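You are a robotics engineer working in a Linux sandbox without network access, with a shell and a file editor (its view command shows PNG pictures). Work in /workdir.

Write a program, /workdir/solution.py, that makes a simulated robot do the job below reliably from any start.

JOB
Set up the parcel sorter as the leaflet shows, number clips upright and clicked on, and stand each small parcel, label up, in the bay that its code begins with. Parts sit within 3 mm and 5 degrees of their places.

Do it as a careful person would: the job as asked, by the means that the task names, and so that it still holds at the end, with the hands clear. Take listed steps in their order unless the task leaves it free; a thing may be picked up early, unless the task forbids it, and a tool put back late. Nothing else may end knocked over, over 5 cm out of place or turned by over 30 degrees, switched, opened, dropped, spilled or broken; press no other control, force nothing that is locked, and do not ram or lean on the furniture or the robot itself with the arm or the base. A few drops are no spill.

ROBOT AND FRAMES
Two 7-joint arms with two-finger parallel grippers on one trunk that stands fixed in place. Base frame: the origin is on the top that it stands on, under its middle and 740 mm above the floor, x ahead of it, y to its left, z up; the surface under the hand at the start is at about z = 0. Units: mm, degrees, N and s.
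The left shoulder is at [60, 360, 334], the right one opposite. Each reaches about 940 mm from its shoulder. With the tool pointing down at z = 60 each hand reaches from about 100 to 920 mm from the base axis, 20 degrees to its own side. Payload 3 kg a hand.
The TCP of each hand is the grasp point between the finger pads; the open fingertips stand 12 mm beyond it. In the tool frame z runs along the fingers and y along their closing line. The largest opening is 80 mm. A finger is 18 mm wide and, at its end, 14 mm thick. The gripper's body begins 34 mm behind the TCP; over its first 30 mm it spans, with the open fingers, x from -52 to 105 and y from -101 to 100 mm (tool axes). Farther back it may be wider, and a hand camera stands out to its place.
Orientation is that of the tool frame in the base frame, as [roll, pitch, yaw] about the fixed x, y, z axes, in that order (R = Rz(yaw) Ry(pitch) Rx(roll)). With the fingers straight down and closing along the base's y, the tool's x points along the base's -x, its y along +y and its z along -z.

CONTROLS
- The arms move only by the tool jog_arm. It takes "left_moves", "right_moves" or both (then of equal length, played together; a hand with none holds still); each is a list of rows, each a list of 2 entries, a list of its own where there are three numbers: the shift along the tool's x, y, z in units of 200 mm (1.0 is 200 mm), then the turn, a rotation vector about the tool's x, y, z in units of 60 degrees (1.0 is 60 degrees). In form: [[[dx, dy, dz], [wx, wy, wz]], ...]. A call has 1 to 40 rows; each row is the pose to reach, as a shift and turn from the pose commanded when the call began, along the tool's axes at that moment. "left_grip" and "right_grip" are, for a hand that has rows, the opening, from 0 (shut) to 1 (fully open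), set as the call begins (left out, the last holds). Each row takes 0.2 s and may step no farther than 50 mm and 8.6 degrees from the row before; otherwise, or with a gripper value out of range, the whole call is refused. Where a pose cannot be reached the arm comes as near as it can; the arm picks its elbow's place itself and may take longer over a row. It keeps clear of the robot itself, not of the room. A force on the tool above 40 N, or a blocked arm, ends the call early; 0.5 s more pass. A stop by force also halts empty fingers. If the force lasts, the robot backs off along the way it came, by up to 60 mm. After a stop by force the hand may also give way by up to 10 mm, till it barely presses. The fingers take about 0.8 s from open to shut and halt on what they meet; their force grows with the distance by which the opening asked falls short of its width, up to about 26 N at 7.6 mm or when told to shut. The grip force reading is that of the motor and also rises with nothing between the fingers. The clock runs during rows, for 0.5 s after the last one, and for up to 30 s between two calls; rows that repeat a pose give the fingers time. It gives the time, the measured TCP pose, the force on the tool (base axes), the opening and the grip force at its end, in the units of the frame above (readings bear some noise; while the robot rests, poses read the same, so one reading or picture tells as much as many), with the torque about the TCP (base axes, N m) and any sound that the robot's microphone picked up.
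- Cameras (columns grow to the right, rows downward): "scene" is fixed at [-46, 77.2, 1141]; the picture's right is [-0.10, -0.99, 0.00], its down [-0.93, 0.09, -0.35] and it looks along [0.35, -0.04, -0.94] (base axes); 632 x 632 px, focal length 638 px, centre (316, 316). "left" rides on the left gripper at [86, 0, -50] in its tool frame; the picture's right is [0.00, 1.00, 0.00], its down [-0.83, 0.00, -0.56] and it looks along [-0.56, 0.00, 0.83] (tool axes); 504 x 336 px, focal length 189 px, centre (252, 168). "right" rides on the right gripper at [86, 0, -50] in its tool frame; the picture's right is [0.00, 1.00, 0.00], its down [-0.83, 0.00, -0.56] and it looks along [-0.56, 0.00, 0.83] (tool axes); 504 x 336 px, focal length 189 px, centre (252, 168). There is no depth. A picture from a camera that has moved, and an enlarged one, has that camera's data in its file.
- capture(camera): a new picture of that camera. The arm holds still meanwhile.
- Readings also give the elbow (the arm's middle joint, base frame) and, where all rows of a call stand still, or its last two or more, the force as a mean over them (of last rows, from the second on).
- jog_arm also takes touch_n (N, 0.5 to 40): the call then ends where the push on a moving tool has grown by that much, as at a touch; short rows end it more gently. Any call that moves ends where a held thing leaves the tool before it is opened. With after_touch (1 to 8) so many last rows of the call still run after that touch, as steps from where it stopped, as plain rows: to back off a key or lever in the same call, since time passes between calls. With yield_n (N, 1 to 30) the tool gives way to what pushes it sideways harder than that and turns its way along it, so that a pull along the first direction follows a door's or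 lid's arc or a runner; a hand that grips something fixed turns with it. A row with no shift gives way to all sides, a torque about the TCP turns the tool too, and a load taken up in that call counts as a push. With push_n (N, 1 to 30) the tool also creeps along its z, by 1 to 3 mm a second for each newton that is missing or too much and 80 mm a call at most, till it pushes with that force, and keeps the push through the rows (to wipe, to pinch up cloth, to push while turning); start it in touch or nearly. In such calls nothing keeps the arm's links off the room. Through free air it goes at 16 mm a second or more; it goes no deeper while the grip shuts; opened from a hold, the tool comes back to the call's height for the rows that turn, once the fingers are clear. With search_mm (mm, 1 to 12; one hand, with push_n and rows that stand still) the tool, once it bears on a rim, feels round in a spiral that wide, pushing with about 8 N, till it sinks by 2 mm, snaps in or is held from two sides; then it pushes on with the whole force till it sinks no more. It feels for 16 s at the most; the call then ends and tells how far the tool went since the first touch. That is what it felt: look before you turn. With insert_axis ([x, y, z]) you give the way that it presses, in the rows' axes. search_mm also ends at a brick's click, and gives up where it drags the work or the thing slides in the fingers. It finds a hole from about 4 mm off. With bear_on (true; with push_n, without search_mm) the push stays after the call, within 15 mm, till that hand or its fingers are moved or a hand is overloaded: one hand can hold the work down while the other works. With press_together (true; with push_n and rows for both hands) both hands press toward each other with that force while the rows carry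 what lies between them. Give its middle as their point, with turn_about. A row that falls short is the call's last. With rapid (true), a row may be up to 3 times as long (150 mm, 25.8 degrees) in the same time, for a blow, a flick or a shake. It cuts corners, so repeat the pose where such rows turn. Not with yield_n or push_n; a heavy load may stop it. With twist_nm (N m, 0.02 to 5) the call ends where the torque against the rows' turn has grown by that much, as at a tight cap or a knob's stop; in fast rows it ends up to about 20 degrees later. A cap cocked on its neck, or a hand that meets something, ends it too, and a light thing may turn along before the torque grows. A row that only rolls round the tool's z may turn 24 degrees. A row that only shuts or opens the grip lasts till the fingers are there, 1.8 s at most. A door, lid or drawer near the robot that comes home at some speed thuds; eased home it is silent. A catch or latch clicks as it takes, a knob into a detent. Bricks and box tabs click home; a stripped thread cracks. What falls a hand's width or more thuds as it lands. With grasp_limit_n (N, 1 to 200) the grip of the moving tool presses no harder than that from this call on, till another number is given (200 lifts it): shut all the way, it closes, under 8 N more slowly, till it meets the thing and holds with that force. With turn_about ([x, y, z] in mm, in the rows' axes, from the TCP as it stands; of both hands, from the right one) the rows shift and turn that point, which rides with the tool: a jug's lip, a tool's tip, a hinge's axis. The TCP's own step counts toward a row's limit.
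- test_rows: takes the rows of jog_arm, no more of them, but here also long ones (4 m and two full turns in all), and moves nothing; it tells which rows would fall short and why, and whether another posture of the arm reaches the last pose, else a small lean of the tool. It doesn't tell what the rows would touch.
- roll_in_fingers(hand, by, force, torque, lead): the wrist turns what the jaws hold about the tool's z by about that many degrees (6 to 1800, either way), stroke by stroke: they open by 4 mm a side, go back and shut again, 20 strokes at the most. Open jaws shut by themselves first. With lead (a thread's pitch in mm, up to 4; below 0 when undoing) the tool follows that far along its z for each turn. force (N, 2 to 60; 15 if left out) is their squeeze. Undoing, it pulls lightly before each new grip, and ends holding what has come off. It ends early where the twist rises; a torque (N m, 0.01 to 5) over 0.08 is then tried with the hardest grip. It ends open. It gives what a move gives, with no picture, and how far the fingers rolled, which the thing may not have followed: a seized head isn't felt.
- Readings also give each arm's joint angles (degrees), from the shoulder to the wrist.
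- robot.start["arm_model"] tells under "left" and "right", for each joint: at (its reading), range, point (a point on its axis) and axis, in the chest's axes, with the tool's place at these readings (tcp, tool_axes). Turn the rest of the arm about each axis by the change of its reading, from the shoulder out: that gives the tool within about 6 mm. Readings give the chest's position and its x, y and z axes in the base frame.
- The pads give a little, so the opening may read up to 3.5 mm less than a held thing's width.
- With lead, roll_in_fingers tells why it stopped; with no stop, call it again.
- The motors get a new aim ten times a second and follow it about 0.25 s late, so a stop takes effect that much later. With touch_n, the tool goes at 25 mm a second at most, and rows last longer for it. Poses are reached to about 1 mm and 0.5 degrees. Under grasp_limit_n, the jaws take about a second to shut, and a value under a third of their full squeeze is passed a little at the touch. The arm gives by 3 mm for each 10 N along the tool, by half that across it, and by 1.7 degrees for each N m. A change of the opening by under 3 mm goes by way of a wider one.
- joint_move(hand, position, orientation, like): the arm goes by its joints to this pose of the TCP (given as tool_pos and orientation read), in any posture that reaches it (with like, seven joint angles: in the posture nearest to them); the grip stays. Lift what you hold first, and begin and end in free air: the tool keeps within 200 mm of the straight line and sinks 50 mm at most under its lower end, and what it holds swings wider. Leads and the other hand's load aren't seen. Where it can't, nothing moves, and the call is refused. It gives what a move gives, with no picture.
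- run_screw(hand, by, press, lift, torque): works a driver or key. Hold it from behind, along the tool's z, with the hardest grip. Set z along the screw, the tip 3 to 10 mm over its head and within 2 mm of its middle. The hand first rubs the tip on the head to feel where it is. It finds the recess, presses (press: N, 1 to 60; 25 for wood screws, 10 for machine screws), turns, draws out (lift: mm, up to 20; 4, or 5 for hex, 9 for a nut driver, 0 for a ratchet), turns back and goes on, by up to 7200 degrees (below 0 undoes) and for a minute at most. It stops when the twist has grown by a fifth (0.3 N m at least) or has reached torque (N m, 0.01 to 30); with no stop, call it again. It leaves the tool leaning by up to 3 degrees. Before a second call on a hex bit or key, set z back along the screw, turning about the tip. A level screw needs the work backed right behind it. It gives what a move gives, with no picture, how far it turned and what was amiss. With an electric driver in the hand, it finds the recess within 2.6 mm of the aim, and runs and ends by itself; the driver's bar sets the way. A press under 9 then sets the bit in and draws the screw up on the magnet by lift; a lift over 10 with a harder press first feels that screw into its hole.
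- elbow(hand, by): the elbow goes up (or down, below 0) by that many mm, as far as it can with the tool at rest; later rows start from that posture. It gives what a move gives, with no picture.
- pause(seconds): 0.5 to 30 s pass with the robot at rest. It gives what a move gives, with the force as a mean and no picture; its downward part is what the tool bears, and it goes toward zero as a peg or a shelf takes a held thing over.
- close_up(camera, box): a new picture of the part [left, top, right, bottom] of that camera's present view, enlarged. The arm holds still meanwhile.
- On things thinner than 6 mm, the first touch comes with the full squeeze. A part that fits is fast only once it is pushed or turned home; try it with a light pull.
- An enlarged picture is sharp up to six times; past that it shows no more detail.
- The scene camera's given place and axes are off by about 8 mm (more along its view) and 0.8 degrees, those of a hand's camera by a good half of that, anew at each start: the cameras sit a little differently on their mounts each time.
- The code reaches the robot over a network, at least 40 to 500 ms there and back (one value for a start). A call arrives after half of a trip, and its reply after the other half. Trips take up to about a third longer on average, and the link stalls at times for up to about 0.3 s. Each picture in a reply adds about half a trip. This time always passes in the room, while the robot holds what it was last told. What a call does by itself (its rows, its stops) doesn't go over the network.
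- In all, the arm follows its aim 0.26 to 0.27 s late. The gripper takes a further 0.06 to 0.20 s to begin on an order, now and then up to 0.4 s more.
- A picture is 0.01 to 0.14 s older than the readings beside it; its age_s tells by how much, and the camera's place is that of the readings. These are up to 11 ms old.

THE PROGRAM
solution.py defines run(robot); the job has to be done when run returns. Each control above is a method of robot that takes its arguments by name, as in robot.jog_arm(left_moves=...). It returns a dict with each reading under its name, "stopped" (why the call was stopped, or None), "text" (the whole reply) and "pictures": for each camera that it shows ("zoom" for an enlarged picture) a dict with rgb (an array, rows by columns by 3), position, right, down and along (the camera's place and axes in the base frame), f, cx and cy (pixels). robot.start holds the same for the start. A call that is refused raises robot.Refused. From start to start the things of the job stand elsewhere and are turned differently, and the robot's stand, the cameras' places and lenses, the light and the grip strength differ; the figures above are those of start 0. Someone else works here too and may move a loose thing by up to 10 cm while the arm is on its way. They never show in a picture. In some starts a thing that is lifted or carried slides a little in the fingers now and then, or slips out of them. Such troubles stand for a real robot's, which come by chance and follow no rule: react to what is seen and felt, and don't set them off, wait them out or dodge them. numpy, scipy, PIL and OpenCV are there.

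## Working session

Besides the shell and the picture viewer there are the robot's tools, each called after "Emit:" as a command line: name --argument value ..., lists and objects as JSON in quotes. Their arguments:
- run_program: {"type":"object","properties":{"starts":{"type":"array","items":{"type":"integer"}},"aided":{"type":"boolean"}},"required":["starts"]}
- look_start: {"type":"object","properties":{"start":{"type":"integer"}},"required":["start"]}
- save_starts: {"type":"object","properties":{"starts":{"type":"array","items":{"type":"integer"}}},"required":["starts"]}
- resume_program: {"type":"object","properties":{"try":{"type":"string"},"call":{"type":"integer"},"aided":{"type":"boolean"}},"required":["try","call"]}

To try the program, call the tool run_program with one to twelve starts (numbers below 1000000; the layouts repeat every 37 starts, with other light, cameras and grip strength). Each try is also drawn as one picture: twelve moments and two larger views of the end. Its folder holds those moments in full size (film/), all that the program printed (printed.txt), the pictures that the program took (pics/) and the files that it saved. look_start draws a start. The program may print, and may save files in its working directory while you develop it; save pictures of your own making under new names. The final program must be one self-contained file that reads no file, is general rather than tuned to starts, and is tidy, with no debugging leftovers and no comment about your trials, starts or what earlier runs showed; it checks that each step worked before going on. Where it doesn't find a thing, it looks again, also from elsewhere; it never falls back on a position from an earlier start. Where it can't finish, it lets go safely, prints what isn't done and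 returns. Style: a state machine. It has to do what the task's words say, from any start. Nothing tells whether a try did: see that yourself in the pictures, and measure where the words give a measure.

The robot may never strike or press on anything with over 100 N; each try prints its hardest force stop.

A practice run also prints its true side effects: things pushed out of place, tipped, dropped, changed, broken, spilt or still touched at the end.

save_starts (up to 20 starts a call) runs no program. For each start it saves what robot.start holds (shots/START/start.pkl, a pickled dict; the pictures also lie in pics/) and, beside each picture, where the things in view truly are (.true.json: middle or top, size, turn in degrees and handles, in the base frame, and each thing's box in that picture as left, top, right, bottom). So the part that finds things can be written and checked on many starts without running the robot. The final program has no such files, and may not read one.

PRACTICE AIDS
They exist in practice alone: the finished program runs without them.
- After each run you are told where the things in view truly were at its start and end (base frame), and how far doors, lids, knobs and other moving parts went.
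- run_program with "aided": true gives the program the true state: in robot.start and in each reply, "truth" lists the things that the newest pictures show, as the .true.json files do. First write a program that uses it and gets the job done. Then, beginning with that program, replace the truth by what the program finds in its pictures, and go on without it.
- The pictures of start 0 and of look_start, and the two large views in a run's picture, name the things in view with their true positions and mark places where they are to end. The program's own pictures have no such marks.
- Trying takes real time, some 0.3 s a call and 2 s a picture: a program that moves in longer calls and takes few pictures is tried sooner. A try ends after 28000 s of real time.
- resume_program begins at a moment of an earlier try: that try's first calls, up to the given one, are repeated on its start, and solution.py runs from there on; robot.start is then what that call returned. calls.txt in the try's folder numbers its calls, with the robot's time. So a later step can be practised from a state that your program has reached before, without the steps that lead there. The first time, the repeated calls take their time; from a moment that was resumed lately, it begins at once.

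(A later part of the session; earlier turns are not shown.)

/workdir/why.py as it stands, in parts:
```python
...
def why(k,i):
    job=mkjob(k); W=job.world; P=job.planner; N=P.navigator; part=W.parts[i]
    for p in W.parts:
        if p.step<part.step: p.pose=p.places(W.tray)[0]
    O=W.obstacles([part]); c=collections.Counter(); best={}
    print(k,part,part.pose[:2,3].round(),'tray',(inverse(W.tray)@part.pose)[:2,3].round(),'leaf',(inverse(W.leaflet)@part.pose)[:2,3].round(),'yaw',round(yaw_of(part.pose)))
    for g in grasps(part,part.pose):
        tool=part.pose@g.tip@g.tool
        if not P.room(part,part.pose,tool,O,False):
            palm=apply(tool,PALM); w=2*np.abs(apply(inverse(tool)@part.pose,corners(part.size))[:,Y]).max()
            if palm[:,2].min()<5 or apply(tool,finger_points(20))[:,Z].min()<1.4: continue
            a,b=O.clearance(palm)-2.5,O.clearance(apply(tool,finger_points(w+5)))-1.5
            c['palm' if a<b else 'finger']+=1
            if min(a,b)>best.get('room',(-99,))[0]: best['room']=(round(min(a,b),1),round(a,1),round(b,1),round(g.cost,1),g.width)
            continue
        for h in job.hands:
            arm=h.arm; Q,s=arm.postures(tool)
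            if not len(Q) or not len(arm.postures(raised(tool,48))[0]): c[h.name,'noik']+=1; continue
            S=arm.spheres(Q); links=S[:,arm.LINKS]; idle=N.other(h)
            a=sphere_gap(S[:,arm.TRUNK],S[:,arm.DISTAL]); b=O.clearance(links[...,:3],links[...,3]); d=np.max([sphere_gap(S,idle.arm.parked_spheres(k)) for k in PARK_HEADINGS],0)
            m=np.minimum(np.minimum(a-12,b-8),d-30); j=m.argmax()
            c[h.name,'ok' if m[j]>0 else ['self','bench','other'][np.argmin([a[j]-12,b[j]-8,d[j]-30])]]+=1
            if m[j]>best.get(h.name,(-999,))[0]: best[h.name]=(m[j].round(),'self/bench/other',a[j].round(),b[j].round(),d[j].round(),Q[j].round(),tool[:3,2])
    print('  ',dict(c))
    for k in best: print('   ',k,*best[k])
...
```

```bash
cd /workdir && sed -i 's/P.room(part,part.pose,tool,O,False)/P.room(part,part.pose,tool,O)/; s/PARK_HEADINGS/PARKS/; s/d-30/d-33/; s/d\[j\]-30/d[j]-33/' why.py && python why.py 7:C2 7:P3 13:P4 4:C5; cat sim2.txt | tail -n +15
```

```text
7 clip 2 [187. 264.] tray [-124.  209.] leaf [-350.  212.] yaw 92
   {('left', 'noik'): 84, ('right', 'other'): 74, 'palm': 18, ('right', 'ok'): 2, ('right', 'noik'): 8}
    right 2.0 self/bench/other 329.0 30.0 35.0 [ 53.  47.  17. 112. -65.   0.  35.] [-0.01  0.42 -0.91]
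    room -0.1 -0.1 12.2 2 17.0
7 parcel 3 [ 190. -271.] tray [-121. -326.] leaf [-350. -323.] yaw 120
   {('left', 'other'): 276, ('right', 'noik'): 331, 'palm': 206, ('left', 'bench'): 44, ('left', 'noik'): 20, ('right', 'self'): 1, ('right', 'ok'): 4, ('right', 'bench'): 4}
    left -22.0 self/bench/other 328.0 2.0 11.0 [  94.   36.  -18.  124.  -27.   -3. -131.] [ 0.21 -0.37 -0.91]
    room 27.5 27.5 28.5 2.2 48.0
    right 4.0 self/bench/other 16.0 12.0 289.0 [ 21.  15.  47. 169. -56.  64.   7.] [ 0.41 -0.71 -0.57]
13 parcel 4 [ 243. -421.] tray [ -66. -276.] leaf [-278. -313.] yaw -97
   {('left', 'noik'): 269, ('right', 'noik'): 374, ('left', 'other'): 157, 'palm': 132, ('right', 'ok'): 54, ('left', 'bench'): 2}
    left -6.0 self/bench/other 420.0 30.0 27.0 [  62.   65.   22.   66.  -16.   28. -197.] [-0.05 -0.42 -0.91]
    room 27.5 27.5 28.5 3 54.0
    right 22.0 self/bench/other 37.0 30.0 459.0 [ -7.   6. -34. 170.  55.  51.   3.] [ 0.09  0.7  -0.71]
4 clip 5 [128.  64.] tray [-183.    9.] leaf [-369.  -25.] yaw -61
   {'palm': 102}
    room -23.8 -23.8 14.3 4 17.0
14 [114s] L0(465,105) r3+0 g12; C2(519,357)~>(540,400) l4+0; C3(75,156)~>(240,-180) r9+6; C4(457,491)>(520,400) l0+0; P1(210,-387) l8+4; P6(97,-233)push>(-1,-184) l4+4; P6(-1,-184)>(380,-220) r8+0
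15 [7s] L0(465,-44) r3+0 g26; C2(379,148)~>(420,240) r7+0; C3(176,-17)~>(460,-140) l5+2
16 [25s] L0(467,6) r3+0 g26; C4(588,311) l8+2; C6(420,119)~>(520,360) l5+0; P6(217,-371)>(500,-320) r10+1
```

```bash
cd /workdir && ls && wc -l src/*.py && cat dev_log.py && cat sim2.txt | tail -60
```

```text
__pycache__
arm.py
build.py
cal.py
core.py
data.py
dev_log.py
dev_q.py
dev_s.py
dev_survey.py
dev_x.py
digits.npy
ds.py
ed.py
grid.py
ims.pkl
kin.py
lay.py
layouts.pkl
lib.py
mont.py
mont2.py
mount4.npy
mounts.pkl
pics
pv.py
runs
shots
show.py
sim.py
sim1.txt
sim2.txt
solution.py
src
start0
stats.py
t.py
t2.py
tile.py
v
why.py
   99 src/a_geometry.py
  153 src/b_kit.py
  122 src/c_arm.py
  183 src/d_hand.py
  112 src/e_planner.py
  316 src/e_transfer.py
  145 src/f_edges.py
  125 src/g_looks.py
   60 src/h_mover.py
  214 src/i_eyes.py
  160 src/j_skills.py
  164 src/k_job.py
 1853 total


import pickle,time,traceback
_run=run
def run(robot):
    np.set_printoptions(precision=1,suppress=True,linewidth=200)
    out=open('trace.txt','w'); pics=[]; S=dict(n=0,t=0,truth=None); worlds=[]
    def say(*a): print(*a,file=out,flush=True)
    globals()['print']=lambda *a,file=None,flush=False:(__import__('builtins').print(*a,file=file,flush=flush),file or say('PRINT',*a))
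    class Spy:
        Refused=robot.Refused; start=robot.start
        def __getattr__(s,n):
            def f(**k):
                S['n']+=1
                try: r=getattr(robot,n)(**k)
                except robot.Refused as e: say('  #%d %s REFUSED %s'%(S['n'],n,str(e)[:90]),np.array(k.get('like',0)),[h.joints for h in job.hands if h.name==k.get('hand')]); raise
                S['t']=r.get('t',S['t'])
                if n in('capture','close_up'):
                    h=[x for x in job.hands if x.name==k['camera']][0]
                    d=dict(list(r['pictures'].values())[0]); d['rgb']=cv2.imencode('.png',d['rgb'])[1]
                    d.update(hand=h.name,tool=h.tool,truth=r.get('truth'),width=h.width,mount=h.mount,balance=h.balance,held=h.held,part=str(h.part),call=S['n']); pics.append(d); S['truth']=r.get('truth')
                    say('  #%d pic%d %s'%(S['n'],len(pics)-1,n))
                elif n!='test_rows':
                    h=k.get('hand') or('left' if 'left_moves' in k else 'right')
                    say('  #%d t%.0f %s %s'%(S['n'],S['t'],n[:5],h[0]),np.array(r[h+'_tool_pos']),'w',r[h+'_width'],'F',np.array(r[h+'_ft_force']),{a:b for a,b in k.items() if a not in('hand','position','orientation','like') and 'moves' not in a} or '',(r['stopped'] or '')[:110],r.get('heard') or '')
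                return r
            return f
    job=Job(Spy())
    def show(v):
        if isinstance(v,np.ndarray) and v.shape==(4,4): return 'P%s%s'%(v[:3,3],Rotation.from_matrix(v[:3,:3]).as_euler('xyz',degrees=True))
        if isinstance(v,Transfer): return 'T(%s %s grasp %s cost %.1f pick %.1f open %.0f put %.1f open %.0f goal %s)'%(v.part,v.pick.hand.name,v.grasp and show(v.grasp.tool),v.cost,v.pick.cost,v.pick.opening,v.put.cost,v.put.opening,show(v.goal))
        if isinstance(v,Hand): return v.name
        if isinstance(v,(Part,float,int,str,bool)) or v is None: return str(v)
        return ''
    def wrap(o,n):
        f=getattr(o,n)
        def g(*a,**k):
            t=time.process_time()
            try: r=f(*a,**k)
            except Setback as e:
                say(n,'SETBACK',e); raise
            say(n,*[show(x) for x in a],'->',show(r),'cpu%.1f'%(time.process_time()-t))
            if n in('confirm','held_pose') and S['truth']:
                part=a[1] if n=='confirm' else a[0].part
                p=(a[2] if r is None else r) if n=='confirm' else a[0].tool@r
                t=min(S['truth'],key=lambda t:norm(t['centre']-p[:3,3]) if 'centre' in t else 1e9); say('    truth',t['name'],t['centre'],t.get('yaw'),t.get('tilt'),'err',p[:3,3]-t['centre'],*(('TRUE slide',(inverse(a[0].tool)@np.r_[t['centre'],1])[:3]-a[0].held[:3,3],'seen',untwist(r@inverse(a[1]))) if n=='held_pose' else ()))
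            if n=='calibrate' or n=='survey' and not worlds:
                W=job.world; say('    tray',show(W.tray),'leaflet',show(W.leaflet),*[untwist(h.mount) for h in job.hands])
                if n=='survey': say('    '+'; '.join('%s %s'%(p,'?' if p.pose is None else np.r_[p.pose[:3,3],yaw_of(p.pose)].round()) for p in W.parts)); worlds.append((W.tray,W.leaflet,[p.pose for p in W.parts]))
            return r
        setattr(o,n,g)
    for o,names in((job.eyes,'find_tray calibrate find_leaflet survey confirm held_pose find_again measure examine'),(job.planner,'plan'),(job.skills,'take put push set_down'),(job.planner,'clear_away')):
        for n in names.split():
            if hasattr(o,n): wrap(o,n)
    try: job.run()
    except Exception: say(traceback.format_exc()); print(traceback.format_exc())
    print('calls',S['n'],'pics',len(pics),'t',S['t'])
    pickle.dump(dict(pics=pics,worlds=worlds,start={k:v for k,v in robot.start.items() if k!='pictures'}),open('log.pkl','wb'))
0 [45s] C2(427,192)~>(460,160) l5+0; P5(145,-34)>(520,-260) r5+0; P6(192,-350)push>(195,-240) r2+2
1 [19s] C2(403,341)~>(460,-20) l4+0; C5(425,196)~>(160,-80) l4+3; P5(127,39)>(500,-260) r4+0
2 [14s] P4(115,-50) l3+7
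3 [40s] C3(664,396)~>(460,-180) l12+3; C4(560,481)>(460,-180) l0+0
4 [10s] L0(465,55) r3+0 g26; FAIL C5(128,64)
5 [201s] C3(421,-124)~>(440,-40) r3+0; C5(427,-366)~>(480,120) r4+0; C5(480,120) l6+6; P3(86,-563) r9+2; P4(397,-683) r5+6; P5(326,-575)>(520,-20) r2+0; P6(30,-705) r7+3
6 [120s] L0(465,55) r3+0 g12; C3(414,112)~>(380,-300) l7+0; P1(221,-458)push>(301,-382) r3+3; P3(212,-238) l10+1; P6(56,-172)push>(25,-190) l6+6; P6(25,-190)>(500,-280) r14+0
7 [62s] FAIL C2(187,264); C3(422,81)~>(160,-80) l5+3; C4(584,366)>(460,160) l3+1; P3(190,-271)push>(207,-301) l3+3; FAIL P3(207,-301)
8 [30s] L0(465,105) r4+0 g12; P6(203,-338)>(380,-220) r14+0
9 [87s] C3(141,245)~>(500,-280) r11+0; C4(413,436)>(460,40) l1+1; P6(181,-264)push>(136,-163) l3+3
10 [48s] C3(430,153)~>(500,420) l5+0; C5(99,192)~>(440,340) r7+1; P5(148,-183)>(520,-240) l6+0
11 [19s] L0(465,55) r3+0 g12; C3(112,106)~>(160,-80) r7+5; P6(215,-432)>(380,-280) r12+0
12 [108s] C3(87,199)~>(160,120) r9+3; C5(416,236)~>(460,220) l6+1 g12; C5(460,220) r3+0 g12; P3(107,-131)>(520,-280) l6+1
13 [127s] C4(412,-156)~>(520,280) r7+0; C5(120,93)~>(160,140) r7+1; P3(152,-567) r5+4; P4(243,-420)push>(208,-416) r1+1; P4(208,-416)push>(173,-411) r1+1; P4(173,-411)push>(178,-377) r2+2; P4(178,-377)push>(164,-486) r11+11; P4(164,-486)>(520,240) r8+1
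14 [114s] L0(465,105) r3+0 g12; C2(519,357)~>(540,400) l4+0; C3(75,156)~>(240,-180) r9+6; C4(457,491)>(520,400) l0+0; P1(210,-387) l8+4; P6(97,-233)push>(-1,-184) l4+4; P6(-1,-184)>(380,-220) r8+0
15 [7s] L0(465,-44) r3+0 g26; C2(379,148)~>(420,240) r7+0; C3(176,-17)~>(460,-140) l5+2
16 [25s] L0(467,6) r3+0 g26; C4(588,311) l8+2; C6(420,119)~>(520,360) l5+0; P6(217,-371)>(500,-320) r10+1
17 [74s] C5(183,264)~>(520,-280) r11+0; C4(414,243)~>(460,40) l7+3; C6(503,309)~>(460,40) l3+2 g12; P5(204,-270)>(440,-180) l3+0
```

```bash
cd /workdir && cat src/a_geometry.py src/b_kit.py src/c_arm.py src/d_hand.py
```

```text
"""Sets up the parcel sorter: dividers, number clips and parcels, in the leaflet's order.

Lengths are in mm and angles in degrees. A pose is a 4 x 4 matrix, in the base frame unless
its name says otherwise. The state machine is the class Job at the end of the file.
"""
import itertools
from dataclasses import dataclass, field, replace
from functools import lru_cache

import cv2
import numpy as np
from scipy import ndimage, optimize
from scipy.spatial.transform import Rotation

# ---------------------------------------------------------------------------- geometry

X, Y, Z = range(3)
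inverse = np.linalg.inv
norm = np.linalg.norm


def turn(axis, degrees):
    """Rotation matrices about a coordinate axis."""
    angle = np.radians(np.asarray(degrees, float))
    i, j = (axis + 1) % 3, (axis + 2) % 3
    matrix = np.zeros(angle.shape + (3, 3))
    matrix[..., axis, axis] = 1
    matrix[..., i, i] = matrix[..., j, j] = np.cos(angle)
    matrix[..., j, i], matrix[..., i, j] = np.sin(angle), -np.sin(angle)
    return matrix


def pose(position=(0, 0, 0), rotation=np.eye(3)):
    matrix = np.zeros(np.shape(rotation)[:-2] + (4, 4))
    matrix[..., :3, :3], matrix[..., :3, 3], matrix[..., 3, 3] = rotation, position, 1
    return matrix


def flat(x, y, z, yaw=0.0):
    return pose((x, y, z), turn(Z, yaw))


def twist(six):
    """The pose of a shift followed by a rotation vector."""
    return pose(six[:3], Rotation.from_rotvec(six[3:], degrees=True).as_matrix())


def untwist(matrix):
    return np.r_[matrix[:3, 3], Rotation.from_matrix(matrix[:3, :3]).as_rotvec(degrees=True)]


def shifted(matrix, shift):
    return pose(shift) @ matrix


def raised(matrix, by):
    return shifted(matrix, (0, 0, by))


def apply(matrix, points):
    points = np.asarray(points, float)
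    moved = np.atleast_2d(points) @ np.swapaxes(matrix[..., :3, :3], -1, -2) + matrix[..., None, :3, 3]
    return moved if points.ndim > 1 else moved[..., 0, :]


def yaw_of(matrix):
    return np.degrees(np.arctan2(matrix[1, 0], matrix[0, 0]))


def angle_between(a, b):
    return abs((a - b + 180) % 360 - 180)


def difference(a, b):
    """Distance and angle between two poses."""
    six = untwist(inverse(a) @ b)
    return norm(six[:3]), norm(six[3:])


def corners(size):
    return np.array(list(itertools.product((-0.5, 0.5), repeat=3))) * size


def box_surface(low, high, step):
    lines = [np.linspace(a, b, int(np.ceil((b - a) / step)) + 1) for a, b in zip(low, high)]
    points = np.stack(np.meshgrid(*lines), -1).reshape(-1, 3)
    return points[(np.isclose(points, low) | np.isclose(points, high)).any(1)]


def lattice(x, y, step):
    """Level shifts of up to x and y either way."""
    lines = (np.arange(-(half // step), half // step + 1) * step for half in (x, y))
    return np.stack(np.meshgrid(*lines, [0]), -1).reshape(-1, 3)


class Setback(Exception):
    """A step did not work; the state machine looks again and tries anew."""


# ---------------------------------------------------------------------------- the kit

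# The tray's frame lies on the table under its middle, x towards the far wall and y to the left.
FLOOR, WALL_TOP, PEG_TOP = 5.8, 42.0, 52.0
BAYS = {n: np.array([35.5 if n < 4 else -35.5, 105.0 * (1 - (n - 1) % 3)]) for n in range(1, 7)}
PEGS = {n: np.array([77.2 * np.sign(x), y + 28]) for n, (x, y) in BAYS.items()}
SLOTS = (157.5, 52.5, -52.5, -157.5)
PARCEL_SIZES = {1: (89, 53, 62), 2: (83, 49, 72), 3: (91, 48, 55),
                4: (85, 54, 68), 5: (81, 51, 58), 6: (88, 50, 76)}
PARCEL_SPACING = {2: 1.0, 5: -1.0}  # these stand a little outwards, to leave room for a finger between them
LEAFLET_SIZE, LEAFLET_LEAN = (193, 420, 265), 63.0

# Fixed things, in the tray's frame: x from, x to, y from, y to, height.
TRAY_BLOCKS = [(-84, 84, -196, 196, FLOOR), (68.6, 84, -172, 172, WALL_TOP), (-84, -68.6, -172, 172, WALL_TOP)]
TRAY_BLOCKS += [(x - 3, x + 3, y - 6, y + 6, PEG_TOP) for x, y in PEGS.values()]
HOLDER_BLOCKS = [(-66, 37, 208, 372, 14), (141, 170, -42, 42, 14)]
OTHER_KIT_BLOCKS = [(-92, 70, 412, 560, 37), (-80, 255, 572, 680, 30), (-110, 440, 680, 1400, 90),
                    (190, 440, 730, 1400, 280)]
WALL_BLOCKS = [(435, 900, -1500, 2000, 2000), (-900, 900, -1500, -985, 2000)]
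MAST_BLOCKS = [(-90, 88, -32, 32, 115), (-52, 52, -52, 52, 90), (-130, 32, -22, 22, 2000)]  # base frame


@dataclass(eq=False)
class Part:
    """A loose part. Its frame is at its middle, x along its length and z through its top."""
    kind: str
    number: int
    step: int  # of the leaflet
    size: np.ndarray
    place: np.ndarray  # where it belongs, in the tray's frame
    stored: np.ndarray = None  # where its holder is, in the tray's frame
    pose: np.ndarray = None  # where it was last seen or put
    last_place: np.ndarray = None  # where to look first when its pose is not known
    done: bool = False
    setbacks: int = 0
    transfers: int = 0
    failures: list = field(default_factory=list)  # the hands and tool poses that did not work

    def __str__(self):
        return f"{self.kind} {self.number}" if self.number else self.kind

    @property
    def is_divider(self):
        return self.kind.endswith("divider")

    @property
    def upright(self):
        return self.pose[Z, Z] > 0.9

    def forget(self, near):
        self.pose, self.last_place = None, near[:3, 3] * (1, 1, 0)

    def fits(self, tray):
        """Whether it is in its place, with some tolerance left over for the error of measuring."""
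        misses = [difference(self.pose, place) for place in self.places(tray, 0)] if self.pose is not None else []
        return any(distance < 2.4 and angle < 4 for distance, angle in misses)

    def misgivings(self, hand, tool):
        """A cost for trying again what did not work before."""
        return 4.0 * sum(hand is failed and max(difference(tool, at)) < 14 for failed, at in self.failures)

    def places(self, tray, spacing=1):
        """The poses in which it is to be fitted; a divider may go in either way round."""
        outwards = spacing * PARCEL_SPACING.get(self.number, 0) * (self.kind == "parcel")
        return [tray @ flat(outwards, 0, 0) @ self.place @ flat(0, 0, 0, yaw) for yaw in (0, 180)[:1 + self.is_divider]]


def kit_parts():
    """All parts, in the order of the leaflet."""
    def part(kind, number, step, size, xy, foot, yaw, stored=None):
        return Part(kind, number, step, np.array(size, float), flat(*xy, foot + size[Z] / 2, yaw), stored)

    parts = [part("short divider", k + 1, 2, (148, 5, 36), (0, y), FLOOR, 0, flat(-15, 233 + 38 * k, 22))
             for k, y in enumerate(SLOTS)]
    parts.append(part("long divider", 0, 3, (344, 5, 36), (0, 0), FLOOR, 90, flat(155, 0, 22, 90)))
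    parts += [part("clip", n, 4, (28, 17, 20), xy, WALL_TOP, -90) for n, xy in PEGS.items()]
    parts += [part("parcel", n, 5 + (n > 3), PARCEL_SIZES[n], xy, FLOOR, -90) for n, xy in BAYS.items()]
    return parts


class Obstacles:
    """Upright blocks standing on the table. A block's front may lean back."""

    def __init__(self):
        self.blocks = np.zeros((0, 9))

    def add(self, frame, x0, x1, y0, y1, top, lean=90):
        middle = apply(frame, ((x0 + x1) / 2, (y0 + y1) / 2, 0))[:2]
        directions = [function(np.radians(angle)) for angle in (yaw_of(frame), lean) for function in (np.cos, np.sin)]
        self.blocks = np.vstack([self.blocks, (*middle, (x1 - x0) / 2, (y1 - y0) / 2, top, *directions)])
        return self

    def add_box(self, frame, size):
        level = frame[:3, np.argmin(np.abs(frame[Z, :3]))]
        upright = flat(0, 0, 0, np.degrees(np.arctan2(level[Y], level[X])))
        points = apply(inverse(upright) @ frame, corners(size))
        low, high = points.min(0), points.max(0)
        return self.add(upright, low[X], high[X], low[Y], high[Y], high[Z])

    def add_columns(self, hands):
        """The arms' own bases, which a carried part must pass."""
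        for hand, yaw in itertools.product(hands, (0, 45)):
            self.add(flat(*hand.arm.shoulder[:2], 0, yaw), -62, 62, -62, 62, 400)
            self.add(flat(*hand.arm.shoulder[:2], 0), -155, 75, -95, 95, 20)
        return self

    def clearance(self, points, radii=0.0, enough=30.0):
        """The least gap between the blocks and each set of spheres, counted up to enough."""
        def gaps(at, blocks):
            middle_x, middle_y, half_x, half_y, top, cos, sin, cos_lean, sin_lean = blocks.T
            dx, dy, z = at[..., X, None] - middle_x, at[..., Y, None] - middle_y, at[..., Z, None]
            x, y = dx * cos + dy * sin, dy * cos - dx * sin
            sides = np.maximum(np.maximum(x - half_x, z * cos_lean - (x + half_x) * sin_lean), np.abs(y) - half_y)
            return np.maximum(sides, z - top)

        low, high = points.reshape(-1, 3).min(0), points.reshape(-1, 3).max(0)
        reach = np.max(radii) + enough
        near = gaps(np.r_[(low + high)[:2] / 2, low[Z]], self.blocks) < norm((high - low)[:2]) / 2 + reach
        blocks = self.blocks[near & (self.blocks[:, 4] > low[Z] - reach)]
        return np.minimum((gaps(points, blocks).min(-1, initial=reach) - radii).min(-1), enough)


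class World:
    """What is known about the bench."""

    def __init__(self):
        self.tray = None
        self.leaflet = None  # its frame is on the table at the middle of its front edge, x backwards
        self.parts = kit_parts()
        self.surveyed = False

    def obstacles(self, without=(), give=0):
        """All that is in a hand's way, with the leaflet pushed back by give."""
        found = Obstacles()
        for block in MAST_BLOCKS:
            found.add(pose(), *block)
        if self.tray is None:
            return found.add(pose(), -200, 2000, -2000, 2000, 100).add(pose(), 440, 2000, -2000, 2000, 290)
        for block in TRAY_BLOCKS + HOLDER_BLOCKS + OTHER_KIT_BLOCKS + WALL_BLOCKS:
            found.add(self.tray, *block)
        depth, width, height = LEAFLET_SIZE
        if self.leaflet is None:
            found.add(self.tray, 165, 440, -330, 330, height + 10, LEAFLET_LEAN)
        else:
            found.add(self.leaflet, give, depth + give, -width / 2, width / 2, height, LEAFLET_LEAN)
        if not self.surveyed:
            found.add(self.tray, -500, 440, -1000, 700, 85)
        for part in self.parts:
            if part.pose is not None and part not in without:
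                found.add_box(part.pose, part.size)
        return found


# ---------------------------------------------------------------------------- the arms

DOWN = np.diag([-1.0, 1.0, -1.0])
FULLY_OPEN = 80.0
# Where an idle arm can wait: its heading outwards from straight ahead, and the bend of shoulder, elbow and wrist.
PARKS = ((60, -45, 135, 90), (100, -45, 135, 90), (15, -45, 135, 90), (0, -70, 105, 145))

# The gripper without its fingers, in the tool's frame: as points, and coarsely as spheres.
PALM = np.vstack([box_surface((-23, -102, -52), (23, 102, -34), 8), box_surface((-30, -102, -100), (30, 102, -52), 20),
                  box_surface((-52, -17, -76), (-26, 17, -34), 10), box_surface((72, -15, -76), (105, 15, -40), 8),
                  box_surface((25, -8, -90), (72, 8, -60), 16)])
HAND_SPHERES = np.array([(0, 0, -130, 46), (0, 65, -118, 25), (0, -72, -62, 42), (0, -25, -62, 36), (0, 25, -62, 36),
                         (0, 72, -62, 34), (88, 0, -58, 31), (-38, 0, -55, 22), (0, -35, -8, 22), (0, 35, -8, 22)], float)


@lru_cache(200)
def finger_points(opening):
    x, across, z, side = np.meshgrid((-9, -3, 3, 9), (0, 0.5, 1), (12, 7, 2, -2, -6, -10, -14, -18, -26, -34), (-1, 1))
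    thickness = np.interp(z, (-18, -2), (25, 14))
    return np.stack([x, side * (opening / 2 + across * thickness), z], -1).reshape(-1, 3)


def sphere_gap(a, b):
    """The least gap between two sets of spheres (x, y, z, radius)."""
    a, b = a[..., :, None, :], b[..., None, :, :]
    return (norm(a[..., :3] - b[..., :3], axis=-1) - a[..., 3] - b[..., 3]).min((-1, -2))


class Arm:
    """Kinematics and shape of one arm."""
    UPPER, OFFSET, FORE, SIDE, TOOL = 316.0, 82.5, 384.0, 88.0, 207.0
    TRUNK, LINKS, DISTAL = slice(0, 11), slice(11, 24), slice(17, None)  # of its spheres

    def __init__(self, model, chest):
        self.shoulder = np.add(model["point"][0], chest)
        self.signs = np.array([np.sign(model["axis"][0][Z]), 1] * 4)[:7]
        self.limits = np.array(model["range"], float)

    def frames(self, joints):
        q = np.moveaxis(np.asarray(joints, float) * self.signs, -1, 0)
        shoulder = pose(self.shoulder, turn(Z, q[0]))
        upper = shoulder @ pose(rotation=turn(Y, q[1]) @ turn(Z, q[2]))
        elbow = upper @ pose((self.OFFSET, 0, self.UPPER), turn(Y, q[3]))
        fore = elbow @ pose((-self.OFFSET, 0, self.FORE), turn(Z, q[4]))
        wrist = fore @ pose(rotation=turn(Y, q[5]))
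        return shoulder, upper, elbow, fore, wrist, wrist @ pose((-self.SIDE, 0, self.TOOL), turn(Z, q[6]))

    def tool(self, joints):
        return self.frames(joints)[-1]

    def spheres(self, joints):
        shoulder, upper, elbow, fore, wrist, tool = self.frames(joints)
        foot = pose(self.shoulder * (1, 1, 0)) + 0 * tool
        links = [(foot, [(-75, 0, 45, 78), (0, 0, 30, 72), (0, 0, 85, 68), (0, 0, 140, 64), (0, 0, 195, 63), (0, 0, 255, 59)]),
                 (shoulder, [(0, -75, 0, 58), (0, 0, 0, 58), (0, 75, 0, 56)]),
                 (upper, [(0, 0, 115, 57), (0, 0, 200, 58)]),
                 (elbow, [(0, -58, 0, 55), (0, 58, 0, 55), (-75, 0, 85, 60)]),
                 (fore, [(0, 0, -215, 56), (0, -50, -120, 48), (0, 50, -120, 48), (0, -52, 0, 50), (0, 72, 0, 59)]),
                 (wrist, [(0, 0, 0, 52), (-88, 0, -30, 53), (-88, 0, 25, 49)]),
                 (tool, HAND_SPHERES)]
        centres = np.concatenate([apply(frame, np.array(balls)[:, :3]) for frame, balls in links], -2)
        radii = np.concatenate([np.array(balls)[:, 3:] for _, balls in links])
        return np.concatenate([centres, np.broadcast_to(radii, centres.shape[:-1] + (1,))], -1)

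    def solutions(self, tool, last):
        """The elbow-up postures for a tool pose at these angles of the last joint."""
        wrist = tool[:3, :3] @ turn(Z, -last * self.signs[6])
        x, y, z = ((tool[:3, 3] - self.shoulder) @ wrist - (-self.SIDE, 0, self.TOOL)).T
        upper, fore = np.hypot(self.UPPER, self.OFFSET), np.hypot(self.FORE, self.OFFSET)
        with np.errstate(invalid="ignore"):
            bend = np.arccos((x * x + y * y + z * z - upper ** 2 - fore ** 2) / (2 * upper * fore))
            bend += np.arctan2(self.OFFSET, self.UPPER) + np.arctan2(self.OFFSET, self.FORE)
            spread = np.arccos((self.OFFSET * np.sin(bend) + self.UPPER * np.cos(bend) + self.FORE) / np.hypot(x, z))
        q6 = np.arctan2(-x, z) + np.array([[-1], [1]]) * spread
        q5 = np.arctan2(y, -x * np.cos(q6) - z * np.sin(q6))
        side, index = np.nonzero(np.abs(q5) < np.radians(100))
        q4, q5, q6 = np.degrees([bend[index], q5[side, index], q6[side, index]])
        m = wrist[index] @ turn(Y, -q6) @ turn(Z, -q5) @ turn(Y, -q4)
        side = np.where(m[:, 2, 0] < 0, 1, -1)
        q1, q2, q3 = np.degrees([np.arctan2(side * m[:, 1, 2], side * m[:, 0, 2]),
                                 side * np.arccos(np.clip(m[:, 2, 2], -1, 1)),
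                                 np.arctan2(side * m[:, 2, 1], -side * m[:, 2, 0])])
        return np.stack([q1, q2, q3, q4, q5, q6, last[index] * self.signs[6]], -1) * self.signs

    def margin(self, joints):
        return np.minimum(joints - self.limits[:, 0], self.limits[:, 1] - joints).min(-1)

    def postures(self, tool):
        """Usable postures for a tool pose, and how strained each of them is."""
        return self.remembered_postures(tool.tobytes())

    @lru_cache(5000)
    def remembered_postures(self, key):
        tool = np.frombuffer(key).reshape(4, 4)
        joints = self.solutions(tool, np.arange(*self.limits[6], 2.0))
        joints = joints[self.margin(joints) > 3]
        q1, q2, q3 = (joints * self.signs)[:, :3].T
        out = turn(Z, q1) @ turn(Y, q2) @ turn(Z, q3) @ (self.OFFSET, 0, self.UPPER)
        reach = apply(tool, (0, 0, -self.TOOL)) - self.shoulder
        reach = reach - tool[:3, :3] @ turn(Z, -joints[:, 6] * self.signs[6]) @ (-self.SIDE, 0, 0)
        swing = np.abs(out[:, X] * reach[:, Y] - out[:, Y] * reach[:, X]) / norm(reach[:, :2], axis=1)
        strain = swing / 80 + np.abs(joints[:, 4]) / 60 + np.maximum(0, 15 - self.margin(joints)) / 4
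        usable = out[:, Z] > 60
        return joints[usable], strain[usable]

    @lru_cache(None)
    def parked_spheres(self, park):
        return self.spheres(self.upright(*park))

    def upright(self, heading, shoulder, elbow, wrist):
        """The posture in which the whole arm lies in one upright plane."""
        return np.array([np.sign(self.shoulder[Y]) * heading, shoulder, 0, elbow, 0, wrist, 0]) * self.signs

    def legs(self, start, end):
        """Postures along the straight way between two, so close that the tool goes nearly straight too."""
        path = self.tool(np.linspace(start, end, 9))[:, :3, 3]
        chord = np.linspace(path[0], path[-1], 9)
        if norm(path - chord, axis=1).max() < 120 and path[:, Z].min() > chord[:, Z].min() - 25:
            return [end]
        return self.legs(start, (start + end) / 2) + self.legs((start + end) / 2, end)


# ---------------------------------------------------------------------------- hands and cameras

class Picture:
    """A picture with the place of the camera that took it."""

    def __init__(self, data, hand, fingers=()):
        axes = Rotation.from_matrix(np.transpose([data["right"], data["down"], data["along"]])).as_matrix()
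        self.rgb = cv2.GaussianBlur(np.asarray(data["rgb"], np.float32), (0, 0), 0.6) * np.float32(hand.balance)
        self.hand, self.stated = hand, pose(data["position"], axes)
        self.camera = self.stated @ hand.mount
        self.focal, self.centre = data["f"], np.array([data["cx"], data["cy"]]) - 0.5
        self.size = np.array(self.rgb.shape[1::-1])
        self.free = np.ones(self.rgb.shape[:2], np.uint8)
        for finger in fingers:
            cv2.fillConvexPoly(self.free, cv2.convexHull(self.project(finger).astype(np.int32)), 0)
        self.free = cv2.erode(self.free, np.ones((7, 7)), borderValue=0)

    def project(self, points):
        local = (np.asarray(points) - self.camera[:3, 3]) @ self.camera[:3, :3]
        return local[..., :2] / np.maximum(local[..., 2:], 1e-3) * self.focal + self.centre

    def ray(self, pixels):
        plane = (np.asarray(pixels) - self.centre) / self.focal
        return np.concatenate([plane, np.ones_like(plane[..., :1])], -1) @ self.camera[:3, :3].T

    def at_height(self, pixels, height):
        ray = self.ray(pixels)
        return self.camera[:3, 3] + ray * (height - self.camera[Z, 3]) / np.minimum(ray[..., 2:], -1e-3)

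    def scale(self, at):
        """Pixels to the mm at a pose."""
        return self.focal / max((at[:3, 3] - self.camera[:3, 3]) @ self.camera[:3, Z], 50)

    def colours(self, pixels):
        if not pixels.size:
            return np.zeros(pixels.shape[:-1] + (3,))
        return cv2.remap(self.rgb, np.float32(pixels), None, cv2.INTER_LINEAR, borderMode=cv2.BORDER_REPLICATE)

    def clear(self, pixels):
        """Whether pixels lie in the picture and beside the hand's own fingers."""
        columns, rows = np.moveaxis(np.clip(pixels + 0.5, 0, self.size - 1).astype(int), -1, 0)
        return self.free[rows, columns] > 0

    def shows(self, points):
        return self.clear(self.project(points))

    def white_balance(self):
        """Gains that turn the bench, which fills most of a wide picture, grey."""
        colours = self.rgb[self.free > 0] + 1
        colours = colours[(colours.mean(1) > np.median(colours)) & (colours.max(1) < 250)]
        return 1 / np.median(colours / colours.mean(1, keepdims=True), 0)


class Hand:
    """One arm's controls and latest readings."""

    def __init__(self, robot, name, readings):
        self.robot, self.name, self.readings = robot, name, readings
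        self.arm = Arm(robot.start["arm_model"][name], robot.start["chest position"])
        self.aim = self.tool  # the commanded pose, from which jog rows count
        self.mount = pose()  # how the camera sits, against its stated place
        self.balance = np.ones(3)  # gains that undo the camera's colour cast
        self.view = self.picture(robot.start["pictures"][name])
        self.stated_lens = inverse(self.tool) @ self.view.stated
        self.parked = None  # its park, while it waits out of the way
        self.part, self.held = None, None  # what it holds, and that part's pose in the tool's frame
        self.held_width = None

    @property
    def tool(self):
        angles = self.readings[f"{self.name}_orientation"]
        return pose(self.readings[f"{self.name}_tool_pos"], Rotation.from_euler("xyz", angles, degrees=True).as_matrix())

    @property
    def joints(self):
        return np.array(self.readings[f"{self.name}_joint angles"], float)

    @property
    def width(self):
        return self.readings[f"{self.name}_width"]

    @property
    def force(self):
        return np.array(self.readings[f"{self.name}_ft_force"], float)

    @property
    def moment(self):
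        return 1000 * np.array(self.readings[f"{self.name}_moment"], float)  # N mm

    @property
    def lens(self):
        """The camera's pose in the tool's frame."""
        return self.stated_lens @ self.mount

    @property
    def load(self):
        """Points on the held part, in the tool's frame."""
        if self.part is None:
            return np.zeros((0, 3))
        return apply(self.held, box_surface(-self.part.size / 2, self.part.size / 2, 22))

    @property
    def holding(self):
        return self.part is not None and self.width > min(self.held_width, min(self.part.size)) - 2.5

    def arrived(self, goal, tolerance=4):
        return max(difference(self.tool, goal)) < tolerance

    def within_reach(self, tool):
        return norm(apply(tool, (0, 0, -Arm.TOOL)) - self.arm.shoulder) < 805

    def rows(self, goal, step, hold=0):
        six = untwist(inverse(self.aim) @ goal)
        count = int(np.ceil(max(norm(six[:3]) / step, norm(six[3:]) / 8, 1)))
        shares = [k / count for k in range(1, count + 1)] + [1] * hold
        return {f"{self.name}_moves": [[list(six[:3] * s / 200), list(six[3:] * s / 60)] for s in shares]}

    def jog(self, goal, step=30, hold=0, opening=None, **options):
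        """Moves straight to a pose, and returns the reply."""
        if opening is not None:
            options[f"{self.name}_grip"] = float(np.clip(opening / FULLY_OPEN, 0, 1))
        reply = self.robot.jog_arm(**self.rows(goal, step, hold), **options)
        self.readings.update(reply)
        self.parked = None
        if "push_n" in options:
            self.aim = self.tool
        elif reply["stopped"]:
            way, got = untwist(inverse(self.aim) @ goal), untwist(inverse(self.aim) @ self.tool)
            self.aim = self.aim @ twist(way * np.clip(got[:3] @ way[:3] / max(way[:3] @ way[:3], 1e-6), 0, 1))
        else:
            self.aim = goal
        return reply

    def grip(self, opening, **options):
        return self.jog(self.aim, opening=opening, **options)

    def open(self):
        if self.width < FULLY_OPEN - 2:
            self.grip(FULLY_OPEN)

    def creep(self, goal, touch):
        """Moves in short calls, which are the most exact, and tells whether nothing was touched."""
        start, six = self.aim, untwist(inverse(self.aim) @ goal)
        count = int(norm(six[:3]) / 4) + 1
        return not any(self.jog(start @ twist(six * k / count), step=2, touch_n=touch)["stopped"] for k in range(1, count + 1))

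    def swing(self, joints):
        """Goes by the joints to a posture, and tells whether the robot agreed to."""
        for leg in self.arm.legs(self.joints, joints):
            goal = self.arm.tool(leg)
            angles = Rotation.from_matrix(goal[:3, :3]).as_euler("xyz", degrees=True)
            try:
                reply = self.robot.joint_move(hand=self.name, position=goal[:3, 3].tolist(),
                                              orientation=angles.tolist(), like=leg.tolist())
            except self.robot.Refused:
                return False
            self.readings.update(reply)
            self.aim, self.parked = self.tool if reply["stopped"] else goal, None
            if not self.arrived(goal, 6):
                raise Setback(f"the {self.name} arm did not get where it was sent")
        return True

    def picture(self, data):
        fingers = apply(self.tool, finger_points(self.width))
        return Picture(data, self, (fingers[::2], fingers[1::2]))

    def view_from(self, tool, error=np.eye(4)):
        """A stand-in for the wide picture that the camera would take with the tool at a pose."""
        self.view.camera = tool @ self.lens @ error
        return self.view

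    def photograph(self, points=None):
        """A picture by the hand's camera, enlarged round the points if there are any."""
        if points is None:
            return self.picture(self.robot.capture(camera=self.name)["pictures"][self.name])
        view = self.view_from(self.tool)
        pixels = np.clip(view.project(points), 0, view.size)
        box = view.size * np.clip((np.ptp(pixels, axis=0) / view.size).max(), 1 / 6, 1)
        low = np.clip((pixels.min(0) + pixels.max(0) - box) / 2, 0, view.size - box)
        box = [int(round(edge)) for edge in (*low, *(low + box))]
        return self.picture(self.robot.close_up(camera=self.name, box=box)["pictures"]["zoom"])
```

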